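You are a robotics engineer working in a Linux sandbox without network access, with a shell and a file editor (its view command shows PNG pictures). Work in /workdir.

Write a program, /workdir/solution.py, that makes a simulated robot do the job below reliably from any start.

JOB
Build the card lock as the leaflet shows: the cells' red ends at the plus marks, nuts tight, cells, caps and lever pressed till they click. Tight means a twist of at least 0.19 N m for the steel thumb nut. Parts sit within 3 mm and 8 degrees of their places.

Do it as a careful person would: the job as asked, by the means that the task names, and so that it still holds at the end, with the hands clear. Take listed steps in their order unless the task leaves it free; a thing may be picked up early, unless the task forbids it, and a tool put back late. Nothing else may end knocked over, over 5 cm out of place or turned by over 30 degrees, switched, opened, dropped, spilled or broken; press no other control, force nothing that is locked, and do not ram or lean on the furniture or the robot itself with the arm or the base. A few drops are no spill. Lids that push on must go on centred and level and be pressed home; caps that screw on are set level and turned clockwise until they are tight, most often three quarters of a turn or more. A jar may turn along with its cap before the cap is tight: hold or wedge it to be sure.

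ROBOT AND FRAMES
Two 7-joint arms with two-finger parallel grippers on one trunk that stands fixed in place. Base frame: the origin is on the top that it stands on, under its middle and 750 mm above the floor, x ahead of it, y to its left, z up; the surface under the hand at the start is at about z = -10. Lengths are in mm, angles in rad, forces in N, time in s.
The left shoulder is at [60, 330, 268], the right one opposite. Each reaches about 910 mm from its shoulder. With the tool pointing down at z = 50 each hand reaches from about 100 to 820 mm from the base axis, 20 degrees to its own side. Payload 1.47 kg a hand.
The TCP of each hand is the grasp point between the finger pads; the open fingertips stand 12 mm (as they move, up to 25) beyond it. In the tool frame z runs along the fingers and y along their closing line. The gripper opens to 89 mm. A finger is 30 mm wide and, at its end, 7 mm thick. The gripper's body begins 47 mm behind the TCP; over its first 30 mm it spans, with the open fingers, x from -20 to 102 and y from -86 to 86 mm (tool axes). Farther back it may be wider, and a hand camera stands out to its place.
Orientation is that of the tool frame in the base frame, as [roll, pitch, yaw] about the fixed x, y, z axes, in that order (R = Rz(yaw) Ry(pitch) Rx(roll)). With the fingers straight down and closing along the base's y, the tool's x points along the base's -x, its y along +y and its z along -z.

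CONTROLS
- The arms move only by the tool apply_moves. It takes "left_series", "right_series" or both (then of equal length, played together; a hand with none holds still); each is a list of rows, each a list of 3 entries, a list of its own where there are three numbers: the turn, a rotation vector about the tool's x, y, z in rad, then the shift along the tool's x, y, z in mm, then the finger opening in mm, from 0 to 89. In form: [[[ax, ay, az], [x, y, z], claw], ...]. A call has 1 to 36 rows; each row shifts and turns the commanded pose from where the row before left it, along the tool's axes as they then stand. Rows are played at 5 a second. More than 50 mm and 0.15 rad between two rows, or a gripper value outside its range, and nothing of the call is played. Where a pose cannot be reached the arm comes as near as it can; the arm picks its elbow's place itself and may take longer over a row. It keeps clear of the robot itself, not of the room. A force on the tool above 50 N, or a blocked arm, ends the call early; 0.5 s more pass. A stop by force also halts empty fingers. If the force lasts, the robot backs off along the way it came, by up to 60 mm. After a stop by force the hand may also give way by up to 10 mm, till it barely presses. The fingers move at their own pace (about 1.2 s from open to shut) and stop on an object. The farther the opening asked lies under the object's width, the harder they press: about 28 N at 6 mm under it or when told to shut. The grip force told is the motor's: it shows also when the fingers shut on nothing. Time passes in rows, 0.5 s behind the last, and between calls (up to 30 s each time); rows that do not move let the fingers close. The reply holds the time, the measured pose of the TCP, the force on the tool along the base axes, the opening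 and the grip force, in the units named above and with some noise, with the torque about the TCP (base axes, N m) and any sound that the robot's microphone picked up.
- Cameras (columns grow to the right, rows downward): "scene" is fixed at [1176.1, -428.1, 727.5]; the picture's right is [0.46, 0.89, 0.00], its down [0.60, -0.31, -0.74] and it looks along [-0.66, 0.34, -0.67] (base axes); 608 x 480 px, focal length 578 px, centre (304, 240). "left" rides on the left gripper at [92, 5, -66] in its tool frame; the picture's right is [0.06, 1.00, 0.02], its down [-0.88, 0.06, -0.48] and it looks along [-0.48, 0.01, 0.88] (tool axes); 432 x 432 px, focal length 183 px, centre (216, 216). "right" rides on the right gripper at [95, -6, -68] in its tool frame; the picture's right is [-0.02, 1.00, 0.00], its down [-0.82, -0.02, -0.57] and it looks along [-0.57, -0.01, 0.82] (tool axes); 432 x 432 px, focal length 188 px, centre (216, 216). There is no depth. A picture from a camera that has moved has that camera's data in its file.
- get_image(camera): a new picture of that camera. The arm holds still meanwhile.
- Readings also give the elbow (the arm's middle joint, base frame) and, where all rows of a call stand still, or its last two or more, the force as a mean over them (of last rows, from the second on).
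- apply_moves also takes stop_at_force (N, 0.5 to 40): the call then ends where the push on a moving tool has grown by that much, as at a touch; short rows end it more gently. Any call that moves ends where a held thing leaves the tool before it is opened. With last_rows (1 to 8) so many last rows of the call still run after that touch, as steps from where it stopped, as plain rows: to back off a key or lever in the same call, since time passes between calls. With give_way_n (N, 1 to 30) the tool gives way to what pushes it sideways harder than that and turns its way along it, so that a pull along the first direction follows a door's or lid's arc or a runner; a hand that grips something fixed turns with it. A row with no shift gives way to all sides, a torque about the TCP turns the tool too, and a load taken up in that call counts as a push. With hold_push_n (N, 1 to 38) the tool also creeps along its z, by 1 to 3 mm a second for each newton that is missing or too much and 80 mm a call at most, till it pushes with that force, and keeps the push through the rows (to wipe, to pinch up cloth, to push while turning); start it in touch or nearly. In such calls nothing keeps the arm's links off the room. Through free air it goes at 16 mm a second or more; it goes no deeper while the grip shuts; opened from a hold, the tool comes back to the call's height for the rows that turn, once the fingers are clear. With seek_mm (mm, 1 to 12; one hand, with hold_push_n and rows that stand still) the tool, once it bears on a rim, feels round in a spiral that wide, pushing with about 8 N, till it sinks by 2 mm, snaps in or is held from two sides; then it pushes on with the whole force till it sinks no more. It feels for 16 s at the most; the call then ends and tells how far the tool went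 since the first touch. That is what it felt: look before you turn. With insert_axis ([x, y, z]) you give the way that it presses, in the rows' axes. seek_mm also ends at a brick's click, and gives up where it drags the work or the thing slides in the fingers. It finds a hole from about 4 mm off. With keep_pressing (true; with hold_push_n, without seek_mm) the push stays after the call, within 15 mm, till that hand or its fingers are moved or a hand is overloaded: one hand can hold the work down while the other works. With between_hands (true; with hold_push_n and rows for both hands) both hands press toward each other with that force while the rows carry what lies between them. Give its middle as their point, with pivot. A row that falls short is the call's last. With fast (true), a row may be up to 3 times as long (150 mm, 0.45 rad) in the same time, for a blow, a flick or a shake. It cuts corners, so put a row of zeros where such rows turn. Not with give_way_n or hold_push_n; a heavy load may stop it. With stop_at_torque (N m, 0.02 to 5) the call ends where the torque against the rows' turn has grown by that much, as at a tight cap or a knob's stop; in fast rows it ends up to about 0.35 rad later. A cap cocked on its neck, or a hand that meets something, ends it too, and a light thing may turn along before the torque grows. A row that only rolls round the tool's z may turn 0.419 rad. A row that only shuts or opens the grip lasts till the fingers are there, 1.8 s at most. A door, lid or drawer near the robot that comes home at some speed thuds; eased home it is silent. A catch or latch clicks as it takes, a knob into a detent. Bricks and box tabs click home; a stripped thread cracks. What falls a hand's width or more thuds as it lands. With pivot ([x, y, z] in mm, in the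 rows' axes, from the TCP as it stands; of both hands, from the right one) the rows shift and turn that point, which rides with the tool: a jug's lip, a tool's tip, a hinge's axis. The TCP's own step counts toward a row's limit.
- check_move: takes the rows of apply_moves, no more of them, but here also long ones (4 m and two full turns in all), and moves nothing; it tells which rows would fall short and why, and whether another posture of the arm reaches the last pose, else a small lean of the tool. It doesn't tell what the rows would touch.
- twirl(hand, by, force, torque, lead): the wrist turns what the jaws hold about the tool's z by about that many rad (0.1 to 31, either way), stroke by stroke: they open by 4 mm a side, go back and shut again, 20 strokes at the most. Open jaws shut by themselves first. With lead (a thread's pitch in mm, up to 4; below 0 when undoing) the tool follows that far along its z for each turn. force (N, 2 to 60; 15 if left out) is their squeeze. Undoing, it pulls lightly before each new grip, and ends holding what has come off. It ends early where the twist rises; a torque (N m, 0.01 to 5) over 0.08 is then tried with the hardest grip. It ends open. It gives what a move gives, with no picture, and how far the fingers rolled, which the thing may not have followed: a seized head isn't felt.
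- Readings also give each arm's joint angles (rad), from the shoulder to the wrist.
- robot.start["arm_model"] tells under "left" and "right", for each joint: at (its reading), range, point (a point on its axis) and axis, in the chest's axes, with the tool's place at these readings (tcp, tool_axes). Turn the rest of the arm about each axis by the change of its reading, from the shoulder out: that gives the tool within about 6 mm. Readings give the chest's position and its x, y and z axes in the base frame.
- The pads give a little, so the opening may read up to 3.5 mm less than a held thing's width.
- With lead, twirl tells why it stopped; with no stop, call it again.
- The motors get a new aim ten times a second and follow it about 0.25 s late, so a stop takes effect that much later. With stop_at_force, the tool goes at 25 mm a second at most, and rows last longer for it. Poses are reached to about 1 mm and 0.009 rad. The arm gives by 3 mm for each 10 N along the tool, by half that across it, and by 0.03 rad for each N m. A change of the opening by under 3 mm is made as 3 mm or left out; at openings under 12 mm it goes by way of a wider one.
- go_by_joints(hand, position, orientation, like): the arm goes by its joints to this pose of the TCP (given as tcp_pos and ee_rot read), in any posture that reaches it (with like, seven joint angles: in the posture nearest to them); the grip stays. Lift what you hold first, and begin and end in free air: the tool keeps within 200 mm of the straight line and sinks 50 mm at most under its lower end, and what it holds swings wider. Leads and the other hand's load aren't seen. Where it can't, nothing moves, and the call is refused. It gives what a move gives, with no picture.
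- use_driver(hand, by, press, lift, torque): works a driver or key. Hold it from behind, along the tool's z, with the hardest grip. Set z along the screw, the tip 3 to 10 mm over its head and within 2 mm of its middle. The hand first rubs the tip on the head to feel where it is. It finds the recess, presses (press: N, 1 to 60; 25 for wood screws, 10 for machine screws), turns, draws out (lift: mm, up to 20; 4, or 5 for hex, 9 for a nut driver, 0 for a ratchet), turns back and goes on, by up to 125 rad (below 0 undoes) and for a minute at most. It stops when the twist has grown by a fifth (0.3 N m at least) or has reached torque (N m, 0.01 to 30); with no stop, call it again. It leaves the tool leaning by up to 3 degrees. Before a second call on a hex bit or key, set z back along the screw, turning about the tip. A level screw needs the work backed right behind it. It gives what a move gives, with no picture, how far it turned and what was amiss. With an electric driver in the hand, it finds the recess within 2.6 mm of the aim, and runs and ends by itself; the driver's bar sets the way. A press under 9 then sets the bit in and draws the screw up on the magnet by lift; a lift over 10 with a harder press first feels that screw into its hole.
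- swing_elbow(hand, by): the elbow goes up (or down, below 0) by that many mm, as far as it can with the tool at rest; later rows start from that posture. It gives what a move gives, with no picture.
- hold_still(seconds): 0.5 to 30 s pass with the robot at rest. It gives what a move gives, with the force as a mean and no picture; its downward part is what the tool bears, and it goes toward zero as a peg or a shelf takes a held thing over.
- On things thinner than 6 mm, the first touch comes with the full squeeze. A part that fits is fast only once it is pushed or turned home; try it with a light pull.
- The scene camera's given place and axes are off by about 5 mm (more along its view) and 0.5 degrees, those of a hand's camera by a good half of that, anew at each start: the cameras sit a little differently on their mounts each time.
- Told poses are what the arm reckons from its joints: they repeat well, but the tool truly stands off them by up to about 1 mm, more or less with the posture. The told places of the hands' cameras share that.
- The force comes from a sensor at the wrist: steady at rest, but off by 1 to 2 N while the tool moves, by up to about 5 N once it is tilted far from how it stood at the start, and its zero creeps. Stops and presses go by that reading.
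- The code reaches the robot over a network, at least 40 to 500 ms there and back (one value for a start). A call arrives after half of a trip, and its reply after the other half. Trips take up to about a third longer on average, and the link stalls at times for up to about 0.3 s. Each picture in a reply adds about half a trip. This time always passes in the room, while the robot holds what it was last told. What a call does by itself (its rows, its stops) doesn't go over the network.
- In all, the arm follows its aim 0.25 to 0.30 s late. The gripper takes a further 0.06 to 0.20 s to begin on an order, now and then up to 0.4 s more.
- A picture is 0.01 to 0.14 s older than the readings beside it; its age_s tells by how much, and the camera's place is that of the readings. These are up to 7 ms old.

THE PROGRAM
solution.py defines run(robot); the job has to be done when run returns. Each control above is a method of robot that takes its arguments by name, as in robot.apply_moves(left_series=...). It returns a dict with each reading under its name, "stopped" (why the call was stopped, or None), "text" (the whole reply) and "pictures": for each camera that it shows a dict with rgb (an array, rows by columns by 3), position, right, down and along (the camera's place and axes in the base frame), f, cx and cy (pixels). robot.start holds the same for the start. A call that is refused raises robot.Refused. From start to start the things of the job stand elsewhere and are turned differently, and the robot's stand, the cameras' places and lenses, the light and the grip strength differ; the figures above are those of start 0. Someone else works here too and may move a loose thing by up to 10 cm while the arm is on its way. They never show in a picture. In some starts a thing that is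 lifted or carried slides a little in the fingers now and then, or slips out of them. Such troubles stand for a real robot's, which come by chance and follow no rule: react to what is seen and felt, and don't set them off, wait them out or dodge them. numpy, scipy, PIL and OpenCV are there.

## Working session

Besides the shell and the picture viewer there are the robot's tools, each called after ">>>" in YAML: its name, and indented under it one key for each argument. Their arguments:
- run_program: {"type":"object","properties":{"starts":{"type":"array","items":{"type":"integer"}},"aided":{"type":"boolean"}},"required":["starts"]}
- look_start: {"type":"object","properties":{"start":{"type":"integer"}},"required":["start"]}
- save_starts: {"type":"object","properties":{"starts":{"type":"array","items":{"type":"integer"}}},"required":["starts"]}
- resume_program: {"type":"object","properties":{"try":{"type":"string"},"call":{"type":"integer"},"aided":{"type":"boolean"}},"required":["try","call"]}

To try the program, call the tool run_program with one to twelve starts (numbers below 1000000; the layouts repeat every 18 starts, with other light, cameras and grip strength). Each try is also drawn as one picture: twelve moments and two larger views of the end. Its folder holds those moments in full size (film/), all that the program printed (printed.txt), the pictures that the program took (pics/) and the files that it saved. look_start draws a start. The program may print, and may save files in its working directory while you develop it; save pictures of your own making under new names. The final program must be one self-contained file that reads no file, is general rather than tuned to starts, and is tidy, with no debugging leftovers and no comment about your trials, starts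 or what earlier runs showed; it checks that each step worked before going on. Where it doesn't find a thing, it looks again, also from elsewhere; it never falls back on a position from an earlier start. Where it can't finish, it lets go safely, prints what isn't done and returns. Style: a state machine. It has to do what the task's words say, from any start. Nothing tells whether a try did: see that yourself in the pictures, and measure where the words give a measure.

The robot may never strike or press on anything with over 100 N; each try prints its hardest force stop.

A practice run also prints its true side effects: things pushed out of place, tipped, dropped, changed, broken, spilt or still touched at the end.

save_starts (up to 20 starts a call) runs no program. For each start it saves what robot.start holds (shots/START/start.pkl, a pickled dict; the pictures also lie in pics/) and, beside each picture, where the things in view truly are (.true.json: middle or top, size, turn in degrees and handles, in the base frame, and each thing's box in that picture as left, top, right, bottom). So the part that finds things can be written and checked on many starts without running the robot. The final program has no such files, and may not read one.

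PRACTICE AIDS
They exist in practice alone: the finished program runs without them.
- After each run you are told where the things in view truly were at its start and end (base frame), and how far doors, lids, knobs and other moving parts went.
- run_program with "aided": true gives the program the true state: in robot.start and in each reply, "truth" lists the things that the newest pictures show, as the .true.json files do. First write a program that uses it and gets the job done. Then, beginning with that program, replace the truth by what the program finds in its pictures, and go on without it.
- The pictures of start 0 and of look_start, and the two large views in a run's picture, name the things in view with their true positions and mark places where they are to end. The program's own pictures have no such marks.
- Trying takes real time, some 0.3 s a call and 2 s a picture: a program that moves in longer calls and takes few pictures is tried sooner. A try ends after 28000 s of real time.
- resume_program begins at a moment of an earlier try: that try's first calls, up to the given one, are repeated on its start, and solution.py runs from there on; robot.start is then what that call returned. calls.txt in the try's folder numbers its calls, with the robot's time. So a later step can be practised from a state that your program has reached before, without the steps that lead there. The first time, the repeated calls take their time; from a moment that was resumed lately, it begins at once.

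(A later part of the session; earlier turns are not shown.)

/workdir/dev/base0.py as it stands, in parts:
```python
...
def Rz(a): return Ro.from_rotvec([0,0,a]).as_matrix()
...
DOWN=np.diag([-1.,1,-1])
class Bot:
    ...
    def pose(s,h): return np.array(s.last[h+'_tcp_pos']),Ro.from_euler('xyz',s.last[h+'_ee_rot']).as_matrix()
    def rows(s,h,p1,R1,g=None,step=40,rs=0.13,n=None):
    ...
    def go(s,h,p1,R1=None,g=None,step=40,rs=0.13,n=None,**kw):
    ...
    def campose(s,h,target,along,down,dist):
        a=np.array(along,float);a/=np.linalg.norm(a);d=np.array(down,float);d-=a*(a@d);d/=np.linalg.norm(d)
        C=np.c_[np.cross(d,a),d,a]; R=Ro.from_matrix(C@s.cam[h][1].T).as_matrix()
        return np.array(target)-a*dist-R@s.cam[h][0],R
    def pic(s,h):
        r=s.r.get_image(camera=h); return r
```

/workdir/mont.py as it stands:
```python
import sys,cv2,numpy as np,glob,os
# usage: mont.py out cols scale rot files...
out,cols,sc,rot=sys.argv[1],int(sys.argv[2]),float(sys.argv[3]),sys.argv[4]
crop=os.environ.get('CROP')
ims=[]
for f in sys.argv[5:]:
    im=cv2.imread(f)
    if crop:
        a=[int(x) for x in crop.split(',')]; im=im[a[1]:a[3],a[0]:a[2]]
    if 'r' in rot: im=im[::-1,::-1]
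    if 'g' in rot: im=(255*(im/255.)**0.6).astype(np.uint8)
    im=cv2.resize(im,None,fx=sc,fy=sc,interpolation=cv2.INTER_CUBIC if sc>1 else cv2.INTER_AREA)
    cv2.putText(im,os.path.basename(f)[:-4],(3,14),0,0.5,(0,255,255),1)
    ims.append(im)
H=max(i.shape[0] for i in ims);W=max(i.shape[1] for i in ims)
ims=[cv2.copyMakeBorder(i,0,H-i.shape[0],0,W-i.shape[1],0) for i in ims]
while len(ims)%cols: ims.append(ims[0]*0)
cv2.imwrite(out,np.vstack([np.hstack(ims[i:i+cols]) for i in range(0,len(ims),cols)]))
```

View /workdir/v/a.png

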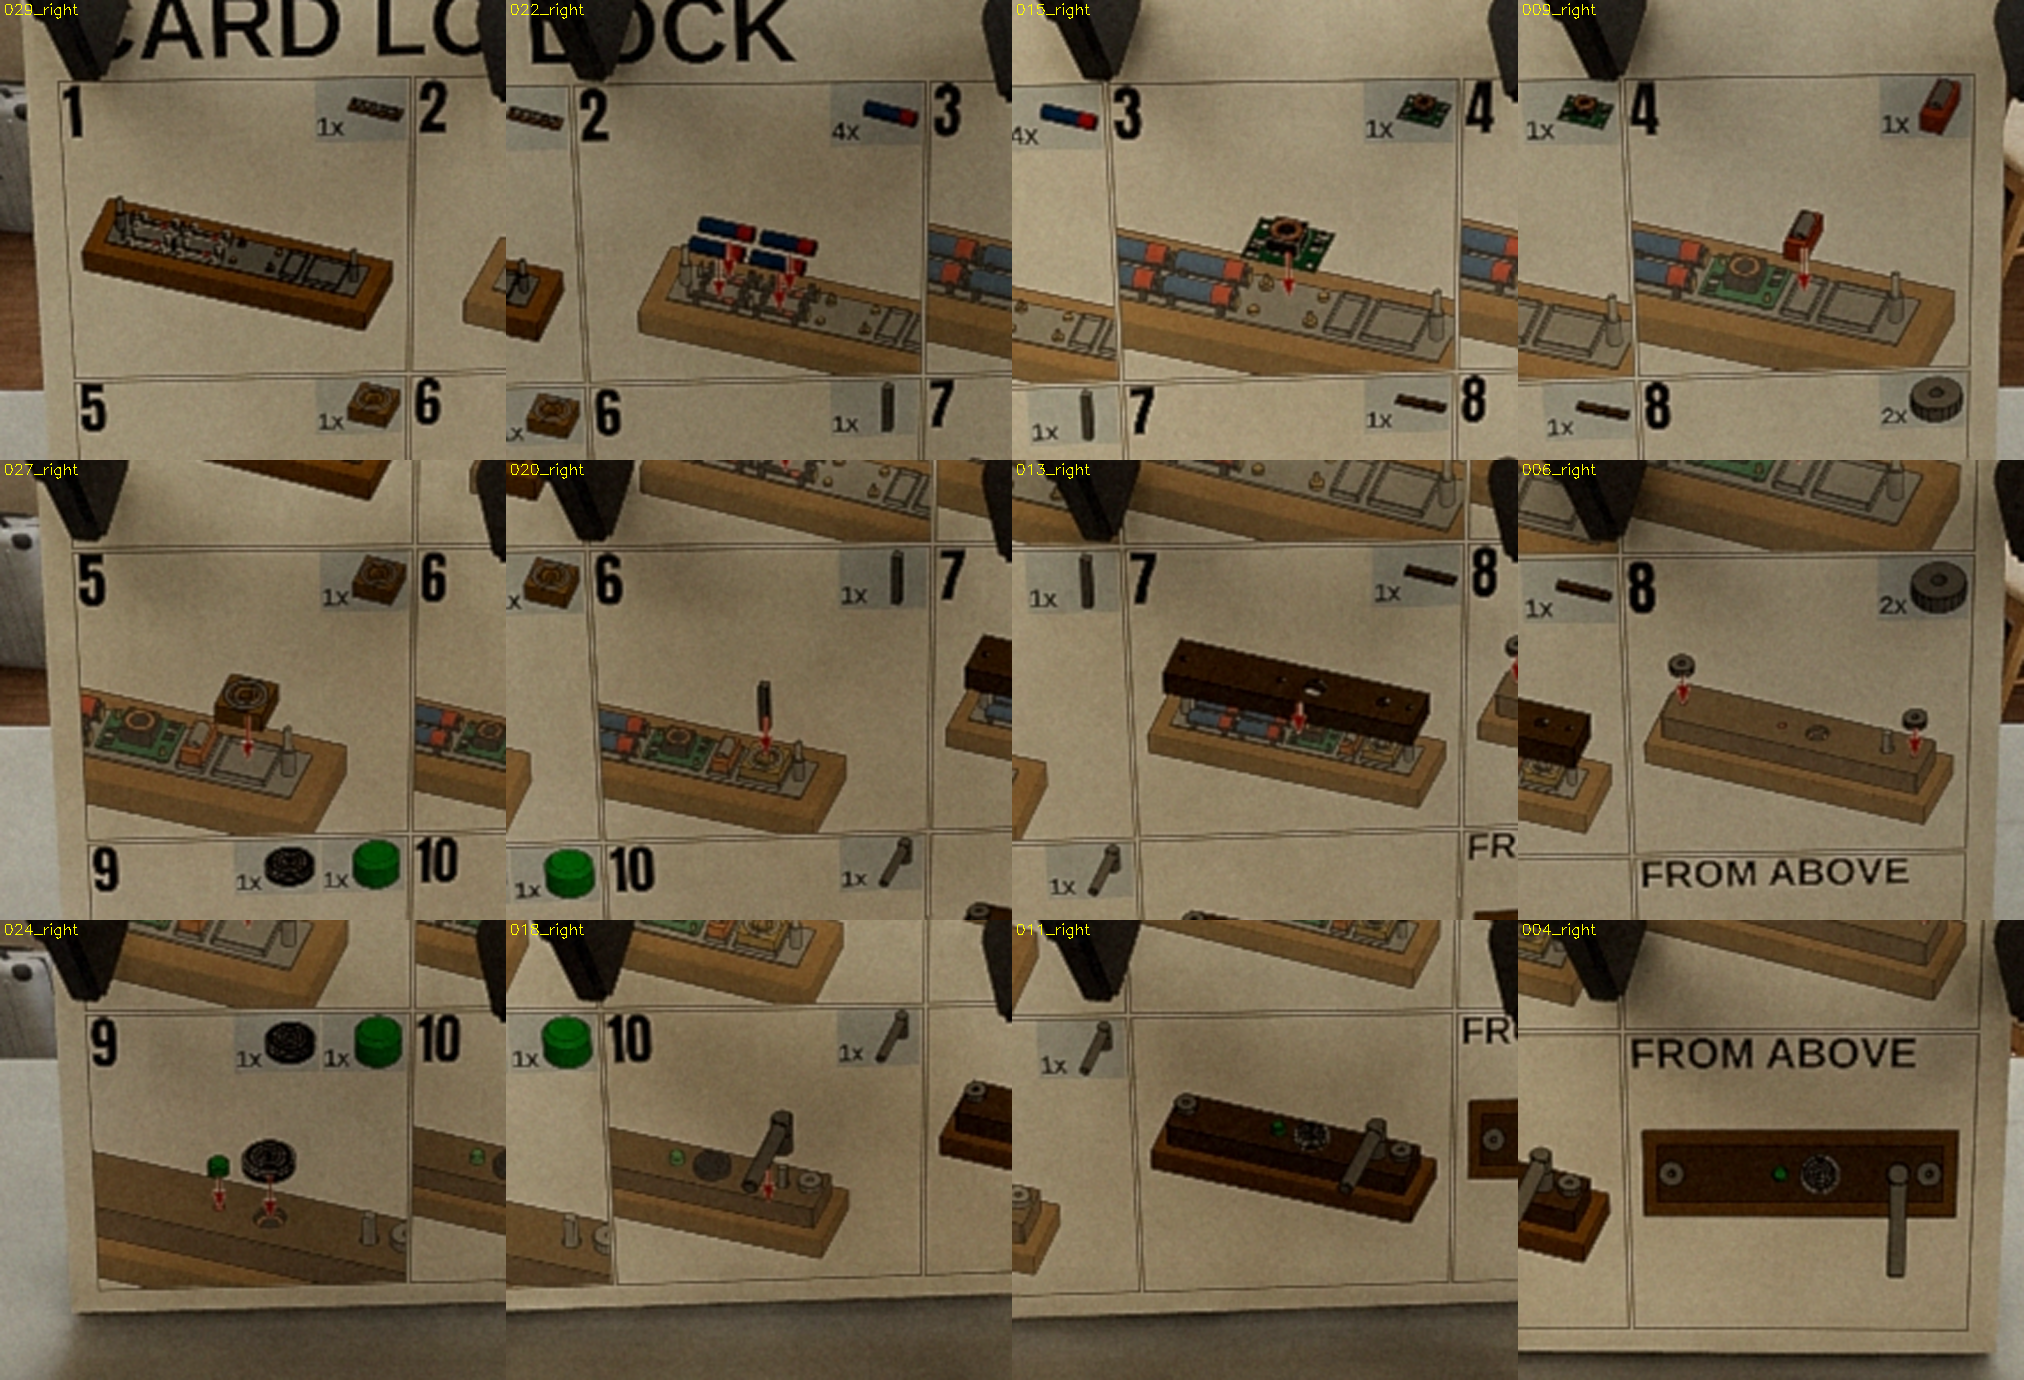

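```bash
cd /workdir; cat dev/base0.py > solution.py; cat >> solution.py <<'E'
def run(robot):
    b=Bot(robot)
    b.go('left',[300,450,330])
    C=np.array([401,-107,11.]); Rc=Rz(np.radians(-87))
    h='right'
    b.go(h,[400,-107,200])
    for yaw in (0,90,-90):
      R=Rz(np.radians(yaw))@DOWN
      b.go(h,[400,-107,160],R); b.pic(h)
      for u in (-90,-40,10,60,110):
        tgt=C+Rc@[u,0,25]
        cam=tgt+Rz(np.radians(yaw))@[-15,0,0]+[0,0,105 if yaw==0 else 145]
        p=cam-R@b.cam[h][0]
        b.go(h,p,R); b.pic(h)
      b.go(h,b.pose(h)[0]+[0,0,70])
    R=DOWN
    b.go(h,[400,-107,160],R)
    b.go(h,[330,-107,160],R)
    for u in (-100,-40,20,100):
        tgt=C+Rc@[u,0,35]
        p,R=b.campose(h,tgt,[0.8,0,-0.6],[0.6,0,0.8],135)
        b.go(h,p+[0,0,10],R); b.pic(h)
    b.go(h,[400,-107,200],DOWN)
    print('done')
E
```

```text
(no output)
```

>>> run_program:
  starts: [2]
  aided: true

```text
start 2: the program ran to its end; ended at 48 s after 52 calls; force stops 0; side effects: none; picture: runs/006_start2/film.png
truly, at the start (base frame, mm): spring cassette middle [483.0, -30.0, 19.0], turned -83.0 degrees; square spindle middle [456.0, -380.0, 37.0], turned -83.0 degrees; clutch motor middle [492.0, -227.0, 22.0], turned 48.0 degrees; reader circuit middle [500.0, -334.0, 19.0], turned 55.0 degrees; bronze lock cover middle [287.0, -112.0, 26.0], turned 87.0 degrees; lock cell middle [432.0, 194.0, 18.0], turned 82.0 degrees; lock cell middle [445.0, 97.0, 18.0], turned -79.0 degrees; lock cell middle [380.0, 176.0, 18.0], turned 94.0 degrees; lock cell middle [378.0, 105.0, 18.0], turned 75.0 degrees; steel thumb nut middle [301.0, 179.0, 19.0], turned 150.0 degrees; steel thumb nut middle [323.0, 128.0, 19.0], turned -171.0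 degrees; round reader cap middle [203.0, 222.0, 18.0], turned 157.0 degrees; green signal lens middle [152.0, 70.0, 6.0], turned 135.0 degrees; door lever middle [187.0, -342.0, 17.0], turned -116.0 degrees; lock chassis middle [401.0, -107.0, 49.0], turned -87.0 degrees; card lock leaflet middle [656.0, -34.0, 132.0], turned -87.0 degrees
truly, at the end (base frame, mm): spring cassette middle [483.0, -30.0, 19.0], turned -83.0 degrees; square spindle middle [456.0, -380.0, 37.0], turned -83.0 degrees; clutch motor middle [492.0, -227.0, 22.0], turned 48.0 degrees; reader circuit middle [500.0, -334.0, 19.0], turned 55.0 degrees; bronze lock cover middle [287.0, -112.0, 26.0], turned 87.0 degrees; lock cell middle [432.0, 194.0, 18.0], turned 82.0 degrees; lock cell middle [445.0, 97.0, 18.0], turned -79.0 degrees; lock cell middle [380.0, 176.0, 18.0], turned 94.0 degrees; lock cell middle [378.0, 105.0, 18.0], turned 75.0 degrees; steel thumb nut middle [301.0, 179.0, 19.0], turned 150.0 degrees; steel thumb nut middle [323.0, 128.0, 19.0], turned -171.0 degrees; door lever middle [187.0, -342.0, 17.0], turned -116.0 degrees; lock chassis middle [401.0, -107.0, 49.0], turned -87.0 degrees; card lock board middle [357.0, -109.0, 19.0], turned -87.0 degrees; card lock leaflet middle [656.0, -34.0, 132.0], turned -87.0 degrees
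400 -107  160] err [ 5.1 -7.8 -1. ] 0.1033 [2.599, -2.023, -0.929, 2.241, -1.576, 2.332, -3.063] 16.4
go right [401.27  58.47 113.  ] err [ 0.63  0.03 -0.  ] 0.0127 [2.901, -1.613, -1.311, 1.888, -1.524, 1.838, -3.054] 18.1
go right [403.88   8.54 113.  ] err [-1.08 37.96 -0.7 ] 0.0076 [2.889, -1.724, -1.239, 1.93, -1.6, 1.934, -3.06] 19.1
go right [406.5  -41.39 113.  ] err [-2.4  76.39 -2.  ] 0.0163 [2.857, -1.742, -1.234, 1.96, -1.606, 1.948, -3.06] 20.0
go right [409.12 -91.32 113.  ] err [ -5.02 119.92  -2.2 ] 0.0146 [2.836, -1.744, -1.234, 1.976, -1.6, 1.95, -3.061] 20.9
go right [ 411.73 -141.25  113.  ] err [ -6.93 160.95  -3.2 ] 0.0225 [2.806, -1.747, -1.237, 2.0, -1.595, 1.948, -3.058] 21.8
go right [404.8  19.7 179.8] err [-0.4  0.8  0.9] 0.0 [2.848, -1.599, -1.141, 1.913, -1.445, 1.986, -3.049] 22.9
go right [ 400 -107  160] err [ 0.2 -0.8 -1.2] 0.0031 [2.363, -1.564, -1.189, 2.253, -1.316, 1.861, -0.056] 28.3
go right [391.31 -92.72 113.  ] err [-0.21  0.52 -0.1 ] 0.0036 [2.377, -1.609, -1.299, 2.302, -1.414, 1.801, -0.021] 29.4
go right [ 393.93 -142.65  113.  ] err [ 0.17 -0.45 -0.6 ] 0.0053 [2.201, -1.648, -1.279, 2.389, -1.407, 1.822, -0.113] 30.7
go right [ 396.55 -192.58  113.  ] err [0.05 0.48 0.7 ] 0.0021 [2.042, -1.682, -1.258, 2.45, -1.396, 1.854, -0.211] 31.8
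go right [ 399.16 -242.52  113.  ] err [0.34 0.22 0.1 ] 0.0047 [1.862, -1.653, -1.26, 2.494, -1.37, 1.826, -0.342] 33.7
go right [ 401.78 -292.45  113.  ] err [ 0.32 -0.05  0.7 ] 0.0087 [1.705, -1.693, -1.248, 2.522, -1.382, 1.852, -0.478] 34.8
go right [ 402.1 -292.5  183.7] err [ 0.1 -0.6 -0.6] 0.0028 [1.777, -1.607, -1.059, 2.421, -1.204, 1.927, -0.459] 36.7
go right [ 400 -107  160] err [ 0.   0.4 -0.4] 0.0074 [2.388, -1.607, -1.169, 2.244, -1.333, 1.906, -1.616] 39.9
go right [ 330 -107  160] err [-0.1  0.1  0.8] 0.0083 [2.346, -1.625, -1.124, 2.438, -1.26, 1.892, -1.464] 41.7
go right [398.21  -5.51 111.39] err [ 0.39  0.21 -0.49] 0.0097 [2.627, -1.491, -1.377, 2.354, -1.778, 1.752, -1.4] 43.1
go right [401.35 -65.42 111.39] err [-0.35 -0.68 -0.19] 0.0109 [2.379, -1.532, -1.347, 2.525, -1.785, 1.717, -1.487] 44.2
go right [ 404.49 -125.34  111.39] err [-0.09  0.04 -0.09] 0.0031 [2.149, -1.576, -1.325, 2.642, -1.777, 1.707, -1.6] 45.4
go right [ 408.68 -205.23  111.39] err [-0.38  0.23  0.31] 0.0031 [1.798, -1.66, -1.314, 2.773, -1.775, 1.665, -1.827] 46.7
go right [ 400 -107  200] err [ 0.3 -0.5  0.6] 0.0106 [2.367, -1.461, -1.124, 2.192, -1.203, 1.857, -1.637] 48.4
done
```

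```bash
cd /workdir/runs/006_start2/pics; ls *.png | tr '\n' ' '; python3 /workdir/mont.py /workdir/v/a.png 2 2.3 n 006_right.png 008_right.png 012_right.png 014_right.png;  python3 /workdir/mont.py /workdir/v/b.png 2 2.3 r 045_right.png 047_right.png 049_right.png 051_right.png
```

```text
000_left.png 000_right.png 000_scene.png 005_right.png 007_right.png 009_right.png 011_right.png 014_right.png 016_right.png 020_right.png 022_right.png 024_right.png 026_right.png 028_right.png 031_right.png 035_right.png 037_right.png 039_right.png 041_right.png 044_right.png 046_right.png 052_right.png 054_right.png 057_right.png 059_right.png [ WARN:0@0.008] global loadsave.cpp:275 findDecoder imread_('006_right.png'): can't open/read file: check file path/integrity
Traceback (most recent call last):
  File "/workdir/mont.py", line 12, in <module>
    im=cv2.resize(im,None,fx=sc,fy=sc,interpolation=cv2.INTER_CUBIC if sc>1 else cv2.INTER_AREA)
cv2.error: OpenCV(4.12.0) /io/opencv/modules/imgproc/src/resize.cpp:4208: error: (-215:Assertion failed) !ssize.empty() in function 'resize'

[ WARN:0@0.006] global loadsave.cpp:275 findDecoder imread_('045_right.png'): can't open/read file: check file path/integrity
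Traceback (most recent call last):
  File "/workdir/mont.py", line 10, in <module>
    if 'r' in rot: im=im[::-1,::-1]
                      ~~^^^^^^^^^^^
TypeError: 'NoneType' object is not subscriptable
```

View /workdir/v/a.png

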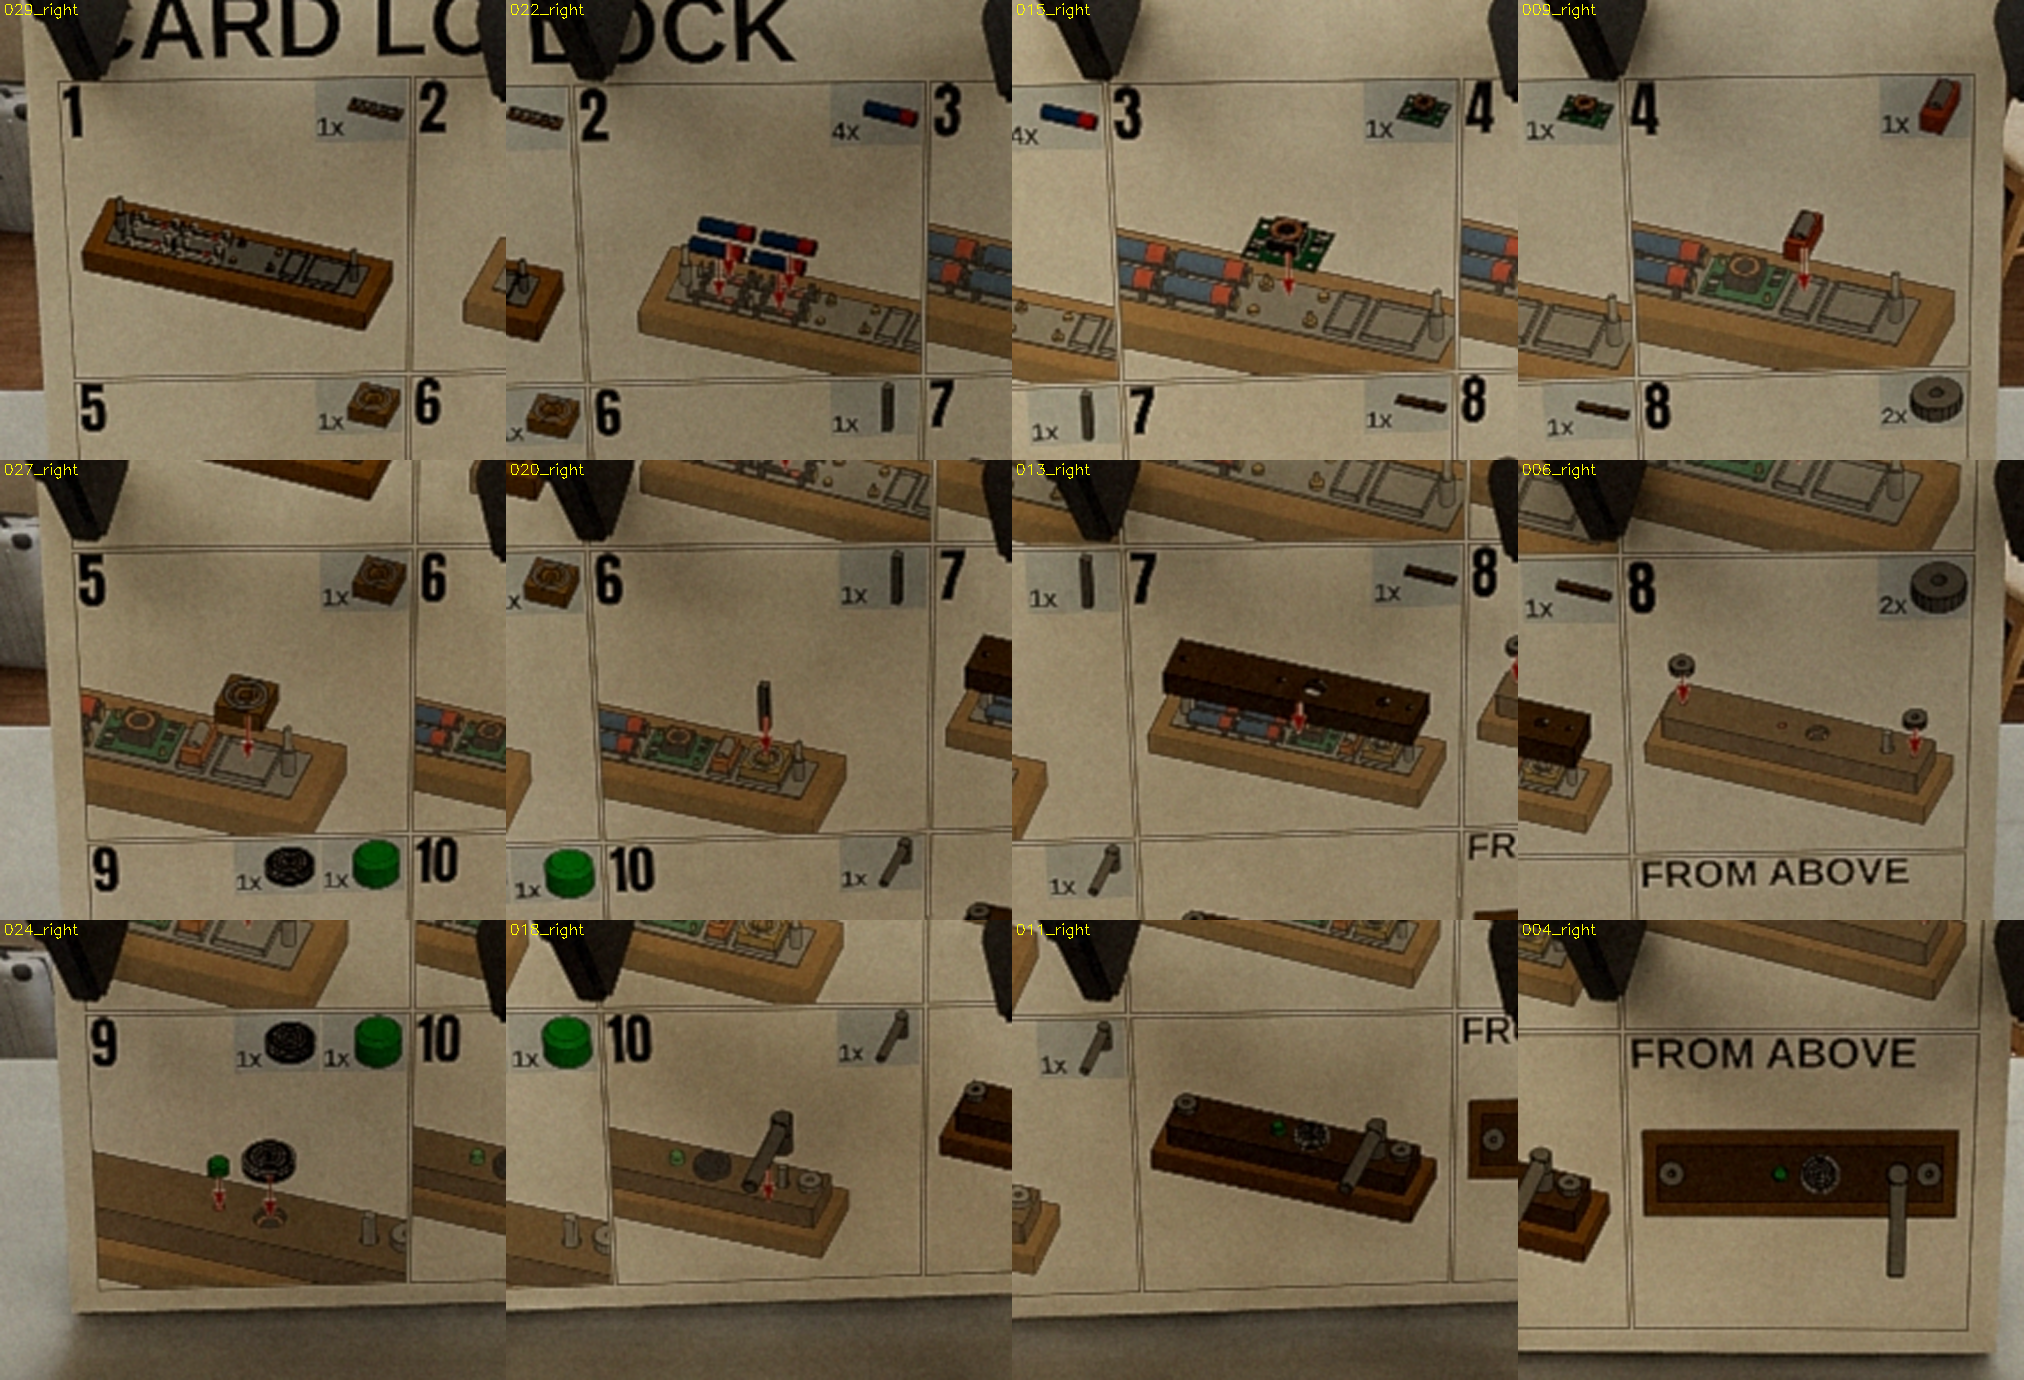

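View /workdir/v/b.png

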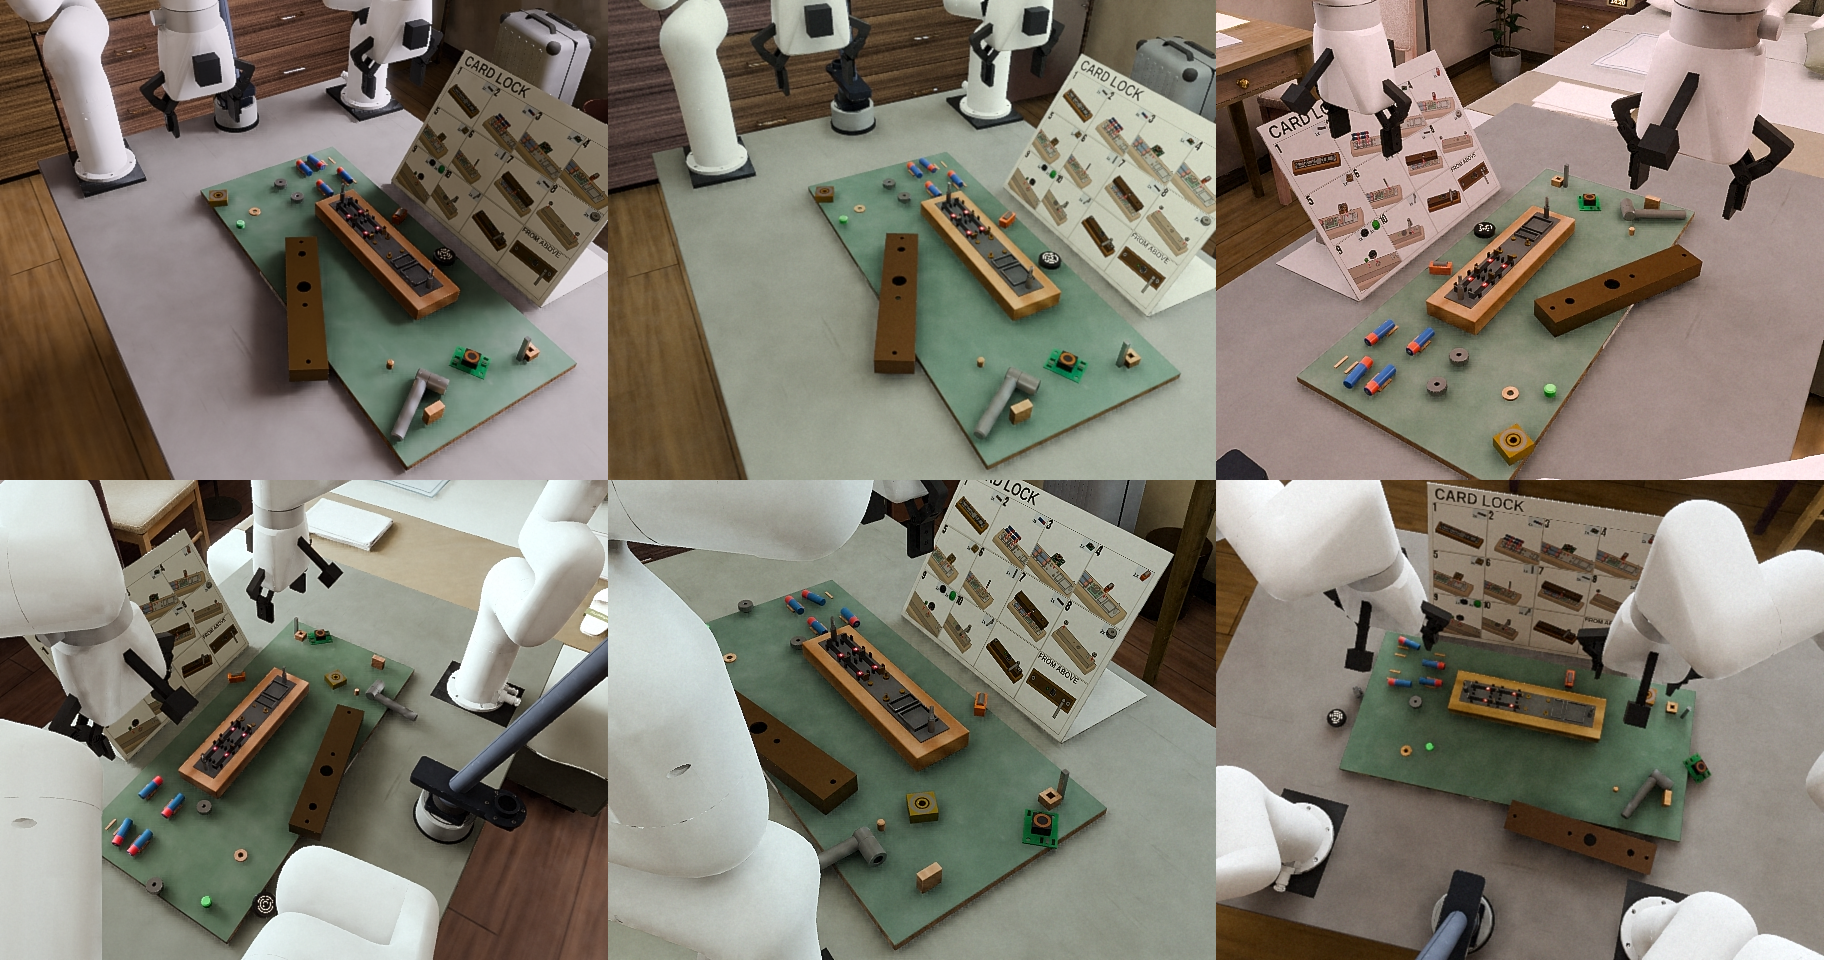

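```bash
cd /workdir/runs/006_start2/pics; CROP=40,60,400,230 python3 /workdir/mont.py /workdir/v/a.png 1 4 g 007_right.png 014_right.png;  CROP=60,150,380,300 python3 /workdir/mont.py /workdir/v/b.png 1 4 rg 052_right.png 059_right.png
```

```text
(no output)
```

View /workdir/v/a.png

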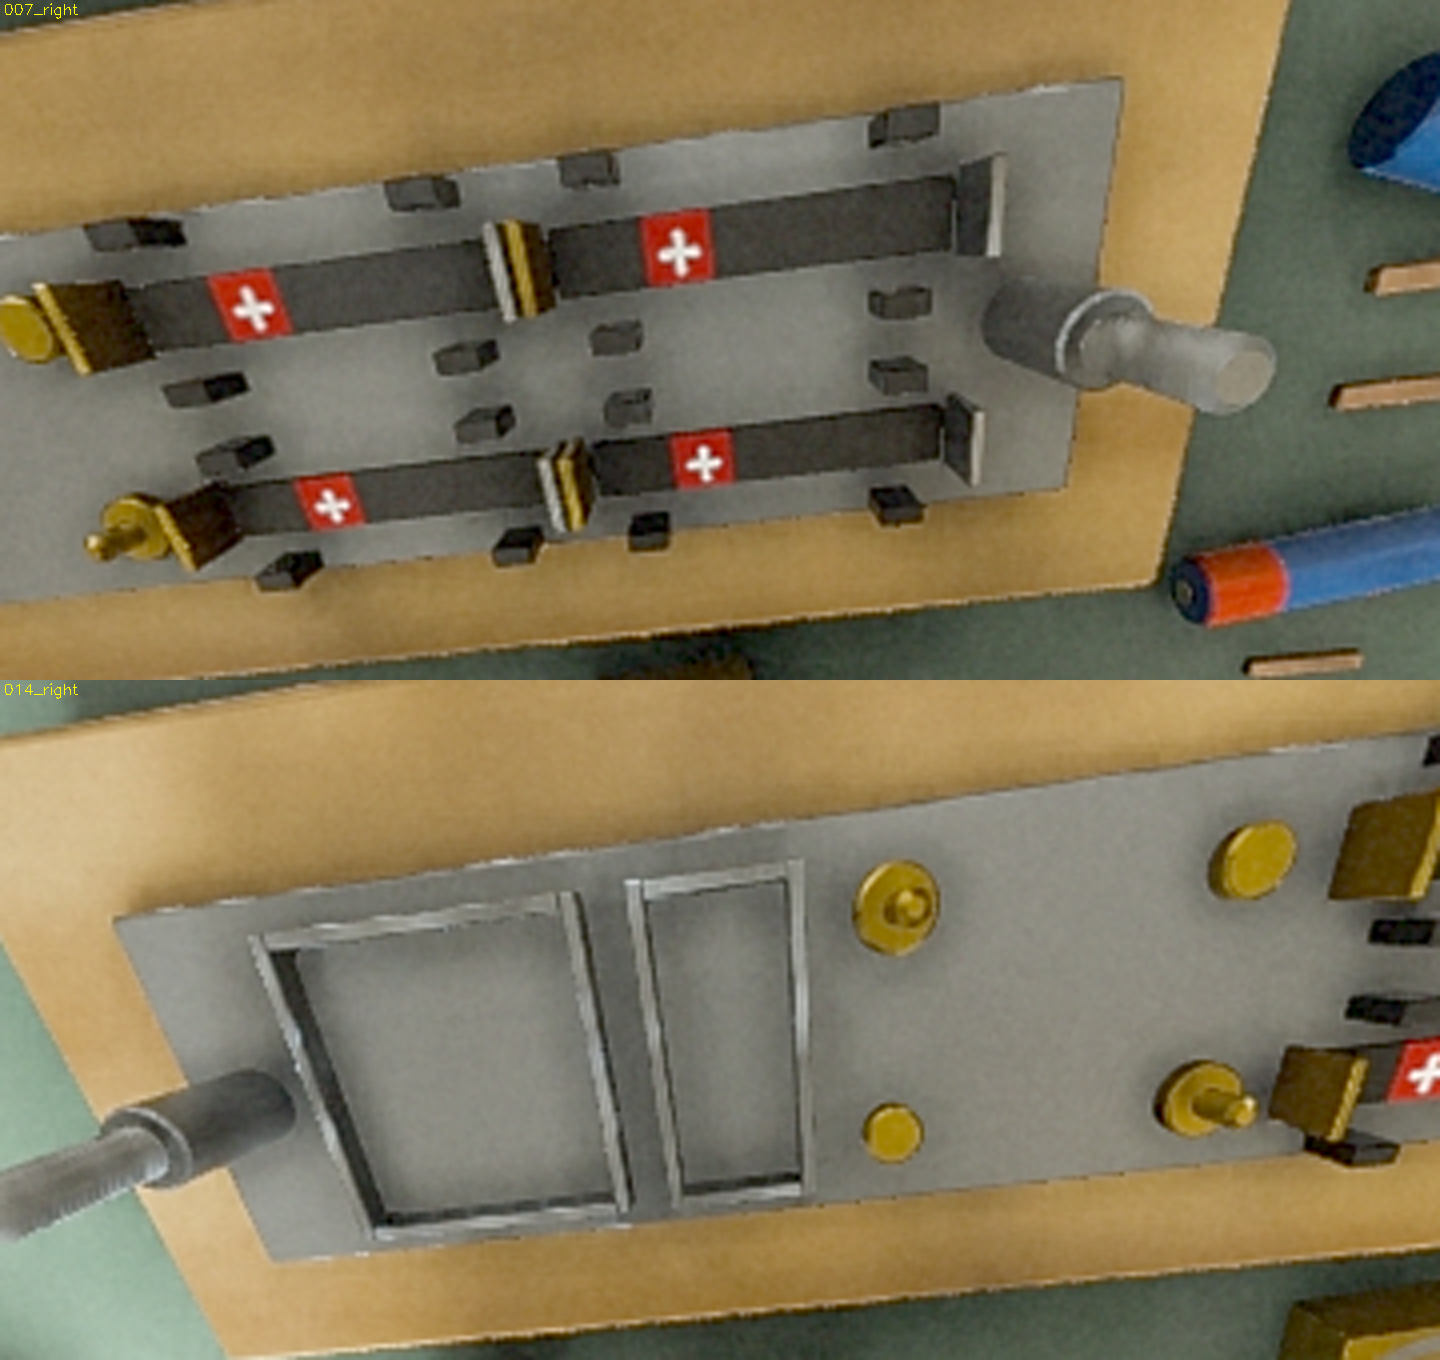

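View /workdir/v/b.png

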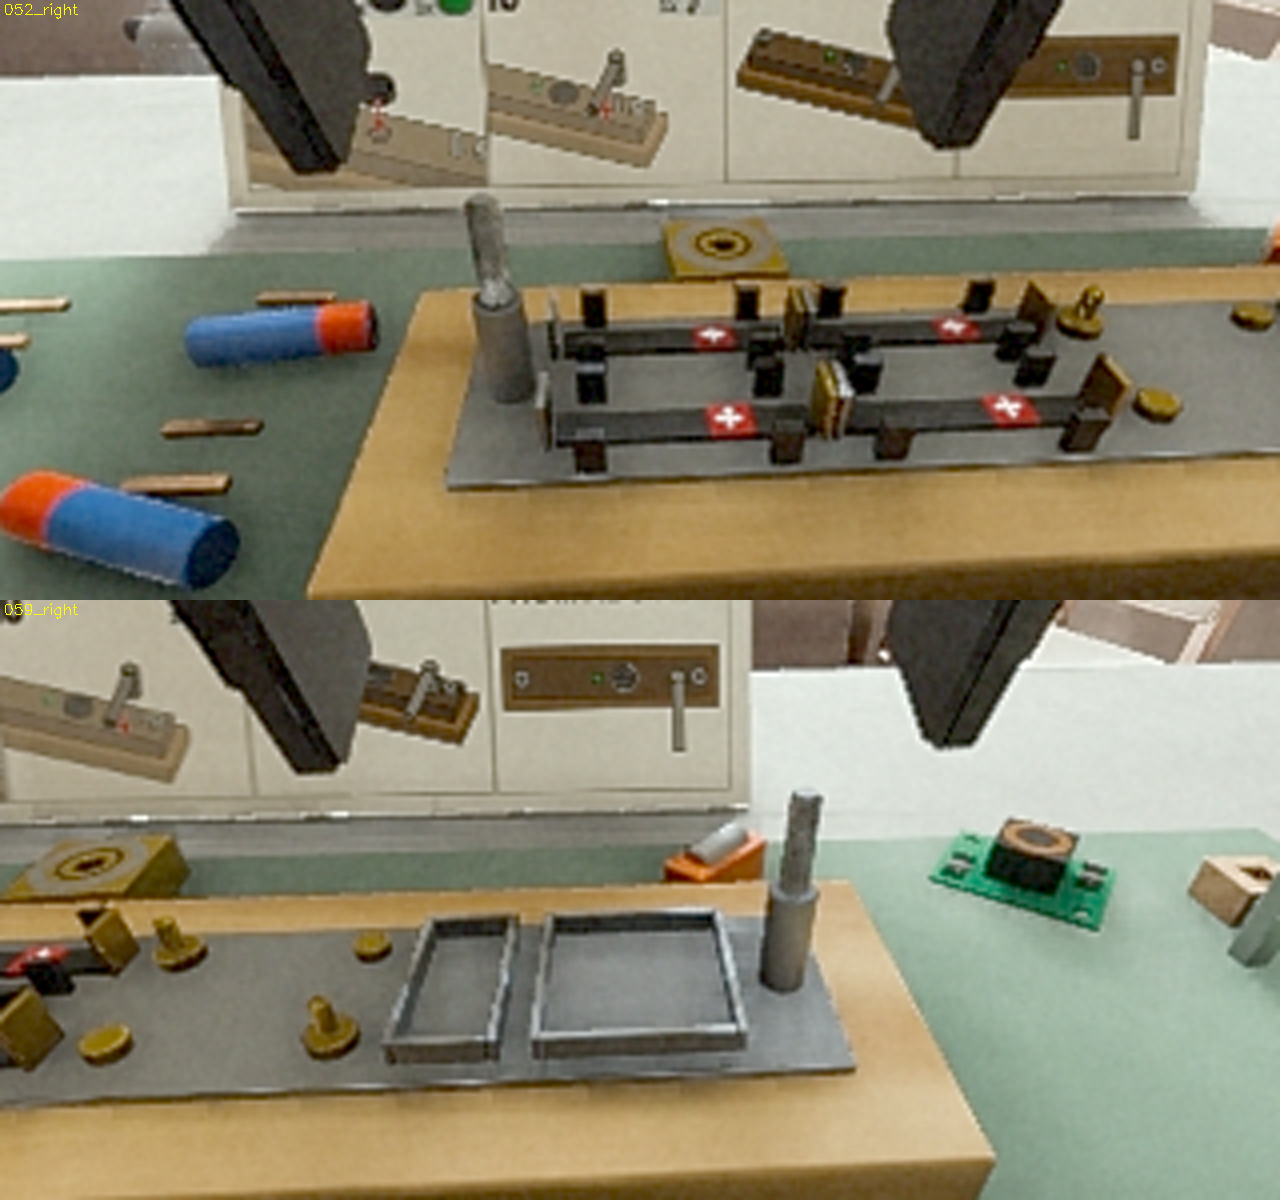

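```bash
cd /workdir; cat >> dev/base0.py <<'E'
class Kin:
    def __init__(s,start,h):
        m=start['arm_model'][h]; s.q0=np.array(m['at']); s.lim=np.array(m['range'])
        c=np.array(start['chest position']); A=np.array(start['chest axes']).T
        s.pt=np.array(m['point'])@A.T+c; s.ax=np.array(m['axis'])@A.T; s.ax/=np.linalg.norm(s.ax,axis=1)[:,None]
        s.p=A@m['tcp']+c; s.R=A@np.array(m['tool_axes']).T
    def fk(s,q):
        Rs=Ro.from_rotvec(s.ax*(q-s.q0)[:,None]).as_matrix(); R=np.eye(3); t=np.zeros(3); P=[];A=[]
        for i in range(7):
            P.append(R@s.pt[i]+t);A.append(R@s.ax[i]); t=t+R@(s.pt[i]-Rs[i]@s.pt[i]); R=R@Rs[i]
        return R@s.p+t,R@s.R,np.array(P),np.array(A)
    def ik(s,p,R):
        d=p-s.pt[0]
        q=np.array([np.arctan2(d[1],d[0])*s.ax[0,2],0,0,2,0,1.2,0.])
        e=Ro.from_matrix(R@s.fk(q)[1].T).as_rotvec(); q[6]=e@s.fk(q)[3][6]
        for i in range(60):
            p1,R1,P,A=s.fk(q); e=np.r_[(p-p1)/300,Ro.from_matrix(R@R1.T).as_rotvec()]
            if np.abs(e).max()<1e-4: break
            J=np.c_[np.cross(A,p1-P)/300,A].T; J[:,2]=0
            dq=J.T@np.linalg.solve(J@J.T+1e-4*np.eye(6),e); q+=dq*min(1,0.4/np.abs(dq).max())
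        q[6]=(q[6]+np.pi)%(2*np.pi)-np.pi
        return q,np.abs(e).max()
def brief(r,h):
    skip=('text','truth','pictures','chest position','chest axes')
    o='left' if h=='right' else 'right'
    return {k.replace(h+'_',''):v for k,v in r.items() if k not in skip and not k.startswith(o) and 'elbow' not in k and 'joint' not in k}
def jump(b,h,p,R):
    q,e=Kin(b.r.start,h).ik(np.array(p,float),R)
    try:
        b.last=b.r.go_by_joints(hand=h,position=list(map(float,p)),orientation=Ro.from_matrix(R).as_euler('xyz').tolist(),like=q.tolist())
    except b.r.Refused as x:
        print('refused',x,q); return False
    print('jump',h,np.array(p),b.pose(h)[0]-p,q,e,b.last[h+'_joint angles'],b.last['time_s']); return True
E
cat dev/base0.py > solution.py; cat >> solution.py <<'E'
def run(robot):
    b=Bot(robot); h='right'
    b.go('left',[300,450,330],Rz(-1)@DOWN)
    R=Rz(-1.5)@DOWN
    jump(b,h,[400,-330,150],R); print(b.last['text'])
    def mv(rows,**kw):
        t=time.time()
        b.last=robot.apply_moves(right_series=rows,**kw); print(rows[0],len(rows),kw,brief(b.last,h),round(time.time()-t,2))
    Z=[0,0,0]
    mv([[Z,Z,89]]);mv([[Z,Z,89]])
    print(brief(robot.hold_still(seconds=1),h))
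    for i in range(3):
        mv([[Z,[20,0,0],89]]*2);mv([[Z,Z,89]]);mv([[Z,[-20,0,0],89]]*2)
    for i in range(6): mv([[Z,[0.3,0,0],89]])
    for i in range(6): mv([[Z,[0,-0.3,0],89]])
    for i in range(4): mv([[[0.003,0,0],Z,89]])
    for i in range(4): mv([[[0,0,0.003],Z,89]])
    b.go(h,[375,-340,60],R)
    for g in (89,60,35,14,0):
        mv([[Z,Z,g]])
        mv([[Z,[0,0,3],g]]*15,stop_at_force=3)
        mv([[Z,Z,g]]*3)
        mv([[Z,[0,0,1],g]]+[[Z,Z,g]]*2)
        mv([[Z,[0,0,1],g]]+[[Z,Z,g]]*2)
        mv([[Z,[0,0,-20],g]])
    mv([[Z,[0,0,1],0]]*25,stop_at_force=3)
    mv([[Z,Z,0]]*8,hold_push_n=20); print(b.last['text'])
    mv([[Z,Z,0]]*3)
    mv([[Z,[0,0,-5],0]])
    mv([[Z,Z,0]]*8,hold_push_n=15,seek_mm=3); print(b.last['text'])
    mv([[Z,[0,0,-40],0]])
    t=time.time(); robot.hold_still(seconds=20); print(time.time()-t)
    t=time.time(); b.pic(h); print(time.time()-t)
    t=time.time(); b.pic('scene'); print(time.time()-t)
    print('done')
E
```

```text
(no output)
```

>>> run_program:
  starts: [2]

```text
start 2: the program ran to its end; ended at 120 s after 74 calls; force stops 0; side effects: none; picture: runs/007_start2/film.png
truly, at the start (base frame, mm): spring cassette middle [483.0, -30.0, 19.0], turned -83.0 degrees; square spindle middle [456.0, -380.0, 37.0], turned -83.0 degrees; clutch motor middle [492.0, -227.0, 22.0], turned 48.0 degrees; reader circuit middle [500.0, -334.0, 19.0], turned 55.0 degrees; bronze lock cover middle [287.0, -112.0, 26.0], turned 87.0 degrees; lock cell middle [432.0, 194.0, 18.0], turned 82.0 degrees; lock cell middle [445.0, 97.0, 18.0], turned -79.0 degrees; lock cell middle [380.0, 176.0, 18.0], turned 94.0 degrees; lock cell middle [378.0, 105.0, 18.0], turned 75.0 degrees; steel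 thumb nut middle [301.0, 179.0, 19.0], turned 150.0 degrees; steel thumb nut middle [323.0, 128.0, 19.0], turned -171.0 degrees; round reader cap middle [203.0, 222.0, 18.0], turned 157.0 degrees; green signal lens middle [152.0, 70.0, 6.0], turned 135.0 degrees; door lever middle [187.0, -342.0, 17.0], turned -116.0 degrees; lock chassis middle [401.0, -107.0, 49.0], turned -87.0 degrees; card lock leaflet middle [656.0, -34.0, 132.0], turned -87.0 degrees
truly, at the end (base frame, mm): spring cassette middle [483.0, -30.0, 19.0], turned -83.0 degrees; square spindle middle [456.0, -380.0, 37.0], turned -83.0 degrees; clutch motor middle [492.0, -227.0, 22.0], turned 48.0 degrees; reader circuit middle [500.0, -334.0, 19.0], turned 55.0 degrees; bronze lock cover middle [287.0, -112.0, 26.0], turned 87.0 degrees; lock cell middle [432.0, 194.0, 18.0], turned 82.0 degrees; lock cell middle [445.0, 97.0, 18.0], turned -79.0 degrees; lock cell middle [380.0, 176.0, 18.0], turned 94.0 degrees; lock cell middle [379.0, 105.0, 18.0], turned 75.0 degrees; steel thumb nut middle [301.0, 179.0, 19.0], turned 150.0 degrees; steel thumb nut middle [323.0, 128.0, 19.0], turned -171.0 degrees; round reader cap middle [203.0, 223.0, 18.0], turned 157.0 degrees; green signal lens middle [152.0, 70.0, 6.0], turned 135.0 degrees; door lever middle [187.0, -342.0, 17.0], turned -115.0 degrees; card lock board middle [357.0, -109.0, 19.0], turned -87.0 degrees; lock chassis middle [401.0, -107.0, 49.0], turned -87.0 degrees

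right_mean force: [-8.05, -0.2, 19.14]
right_ft_torque: [0.09, 0.16, 0.04]
right_grip_width: 0.0
right_grip_force: 21.8
right_joint angles: [0.042, -0.075, -0.073, 2.8, -0.014, 0.421, -1.66]
right_elbow: [90.0, -333.0, 564.0]
right joints allow a turn about the tool's z of: [4.712, -1.396]
chest position: [-0.1, -0.1, 267.9]
chest axes: [[1.0, 0.0, 0.0002], [0.0, 1.0, -0.0002], [-0.0002, 0.0002, 1.0]]
[[0, 0, 0], [0, 0, 0], 0] 3 {} {'stopped': None, 'time_s': 80.8, 'tcp_pos': [374.9, -339.4, 35.5], 'ee_rot': [-3.138, 0.0, 1.641], 'ft_force': [-8.4, -0.2, 20.0], 'mean force': [-8.3, -0.2, 19.9], 'ft_torque': [0.1, 0.15, 0.02], 'grip_width': 0.0, 'grip_force': 22.3} 2.45
[[0, 0, 0], [0, 0, -5], 0] 1 {} {'stopped': None, 'time_s': 81.6, 'tcp_pos': [374.7, -339.4, 35.5], 'ee_rot': [-3.138, 0.0, 1.641], 'ft_force': [-2.6, -0.3, 6.4], 'ft_torque': [0.1, 0.03, 0.05], 'grip_width': 0.0, 'grip_force': 21.9} 1.68
[[0, 0, 0], [0, 0, 0], 0] 8 {'hold_push_n': 15, 'seek_mm': 3} {'stopped': None, 'time_s': 98.4, 'tcp_pos': [374.4, -340.9, 35.4], 'ee_rot': [3.138, 0.002, 1.637], 'ft_force': [1.9, -1.7, 6.1], 'mean force': [0.08, -1.17, 7.98], 'ft_torque': [0.07, 0.01, -0.02], 'grip_width': 0.0, 'grip_force': 22.6, 'the right tool went since the first touch': [-0.1, -1.3, 0.0]} 34.05
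time_s: 98.4
left_tcp_pos: [300.4, 449.8, 329.2]
left_ee_rot: [-3.141, -0.004, 2.14]
left_ft_force: [0.3, 0.3, -0.2]
left_mean force: [0.13, 0.21, -0.41]
left_ft_torque: [-0.04, 0.03, 0.0]
left_grip_width: 88.9
left_grip_force: 0.1
left_joint angles: [1.787, -1.754, -0.436, 2.162, -0.874, 2.574, -3.06]
left_elbow: [145.2, 614.9, 260.8]
right_tcp_pos: [374.4, -340.9, 35.4]
right_ee_rot: [3.138, 0.002, 1.637]
right_ft_force: [1.9, -1.7, 6.1]
right_mean force: [0.08, -1.17, 7.98]
right_ft_torque: [0.07, 0.01, -0.02]
right_grip_width: 0.0
right_grip_force: 22.6
right_joint angles: [0.04, -0.08, -0.077, 2.808, -0.017, 0.41, -1.658]
right_elbow: [88.8, -333.0, 564.0]
right joints allow a turn about the tool's z of: [4.712, -1.396]
the right tool went since the first touch: [-0.1, -1.3, 0.0]
chest position: [-0.0, -0.1, 267.9]
chest axes: [[1.0, 0.0, 0.0001], [0.0, 1.0, -0.0001], [-0.0001, 0.0001, 1.0]]
[[0, 0, 0], [0, 0, -40], 0] 1 {} {'stopped': None, 'time_s': 99.4, 'tcp_pos': [371.1, -339.8, 72.4], 'ee_rot': [-3.14, 0.004, 1.641], 'ft_force': [0.0, -0.1, 0.1], 'ft_torque': [0.01, 0.0, 0.0], 'grip_width': 0.0, 'grip_force': 22.6} 1.44
10.812773942947388
0.5546696186065674
0.4417438507080078
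done
```

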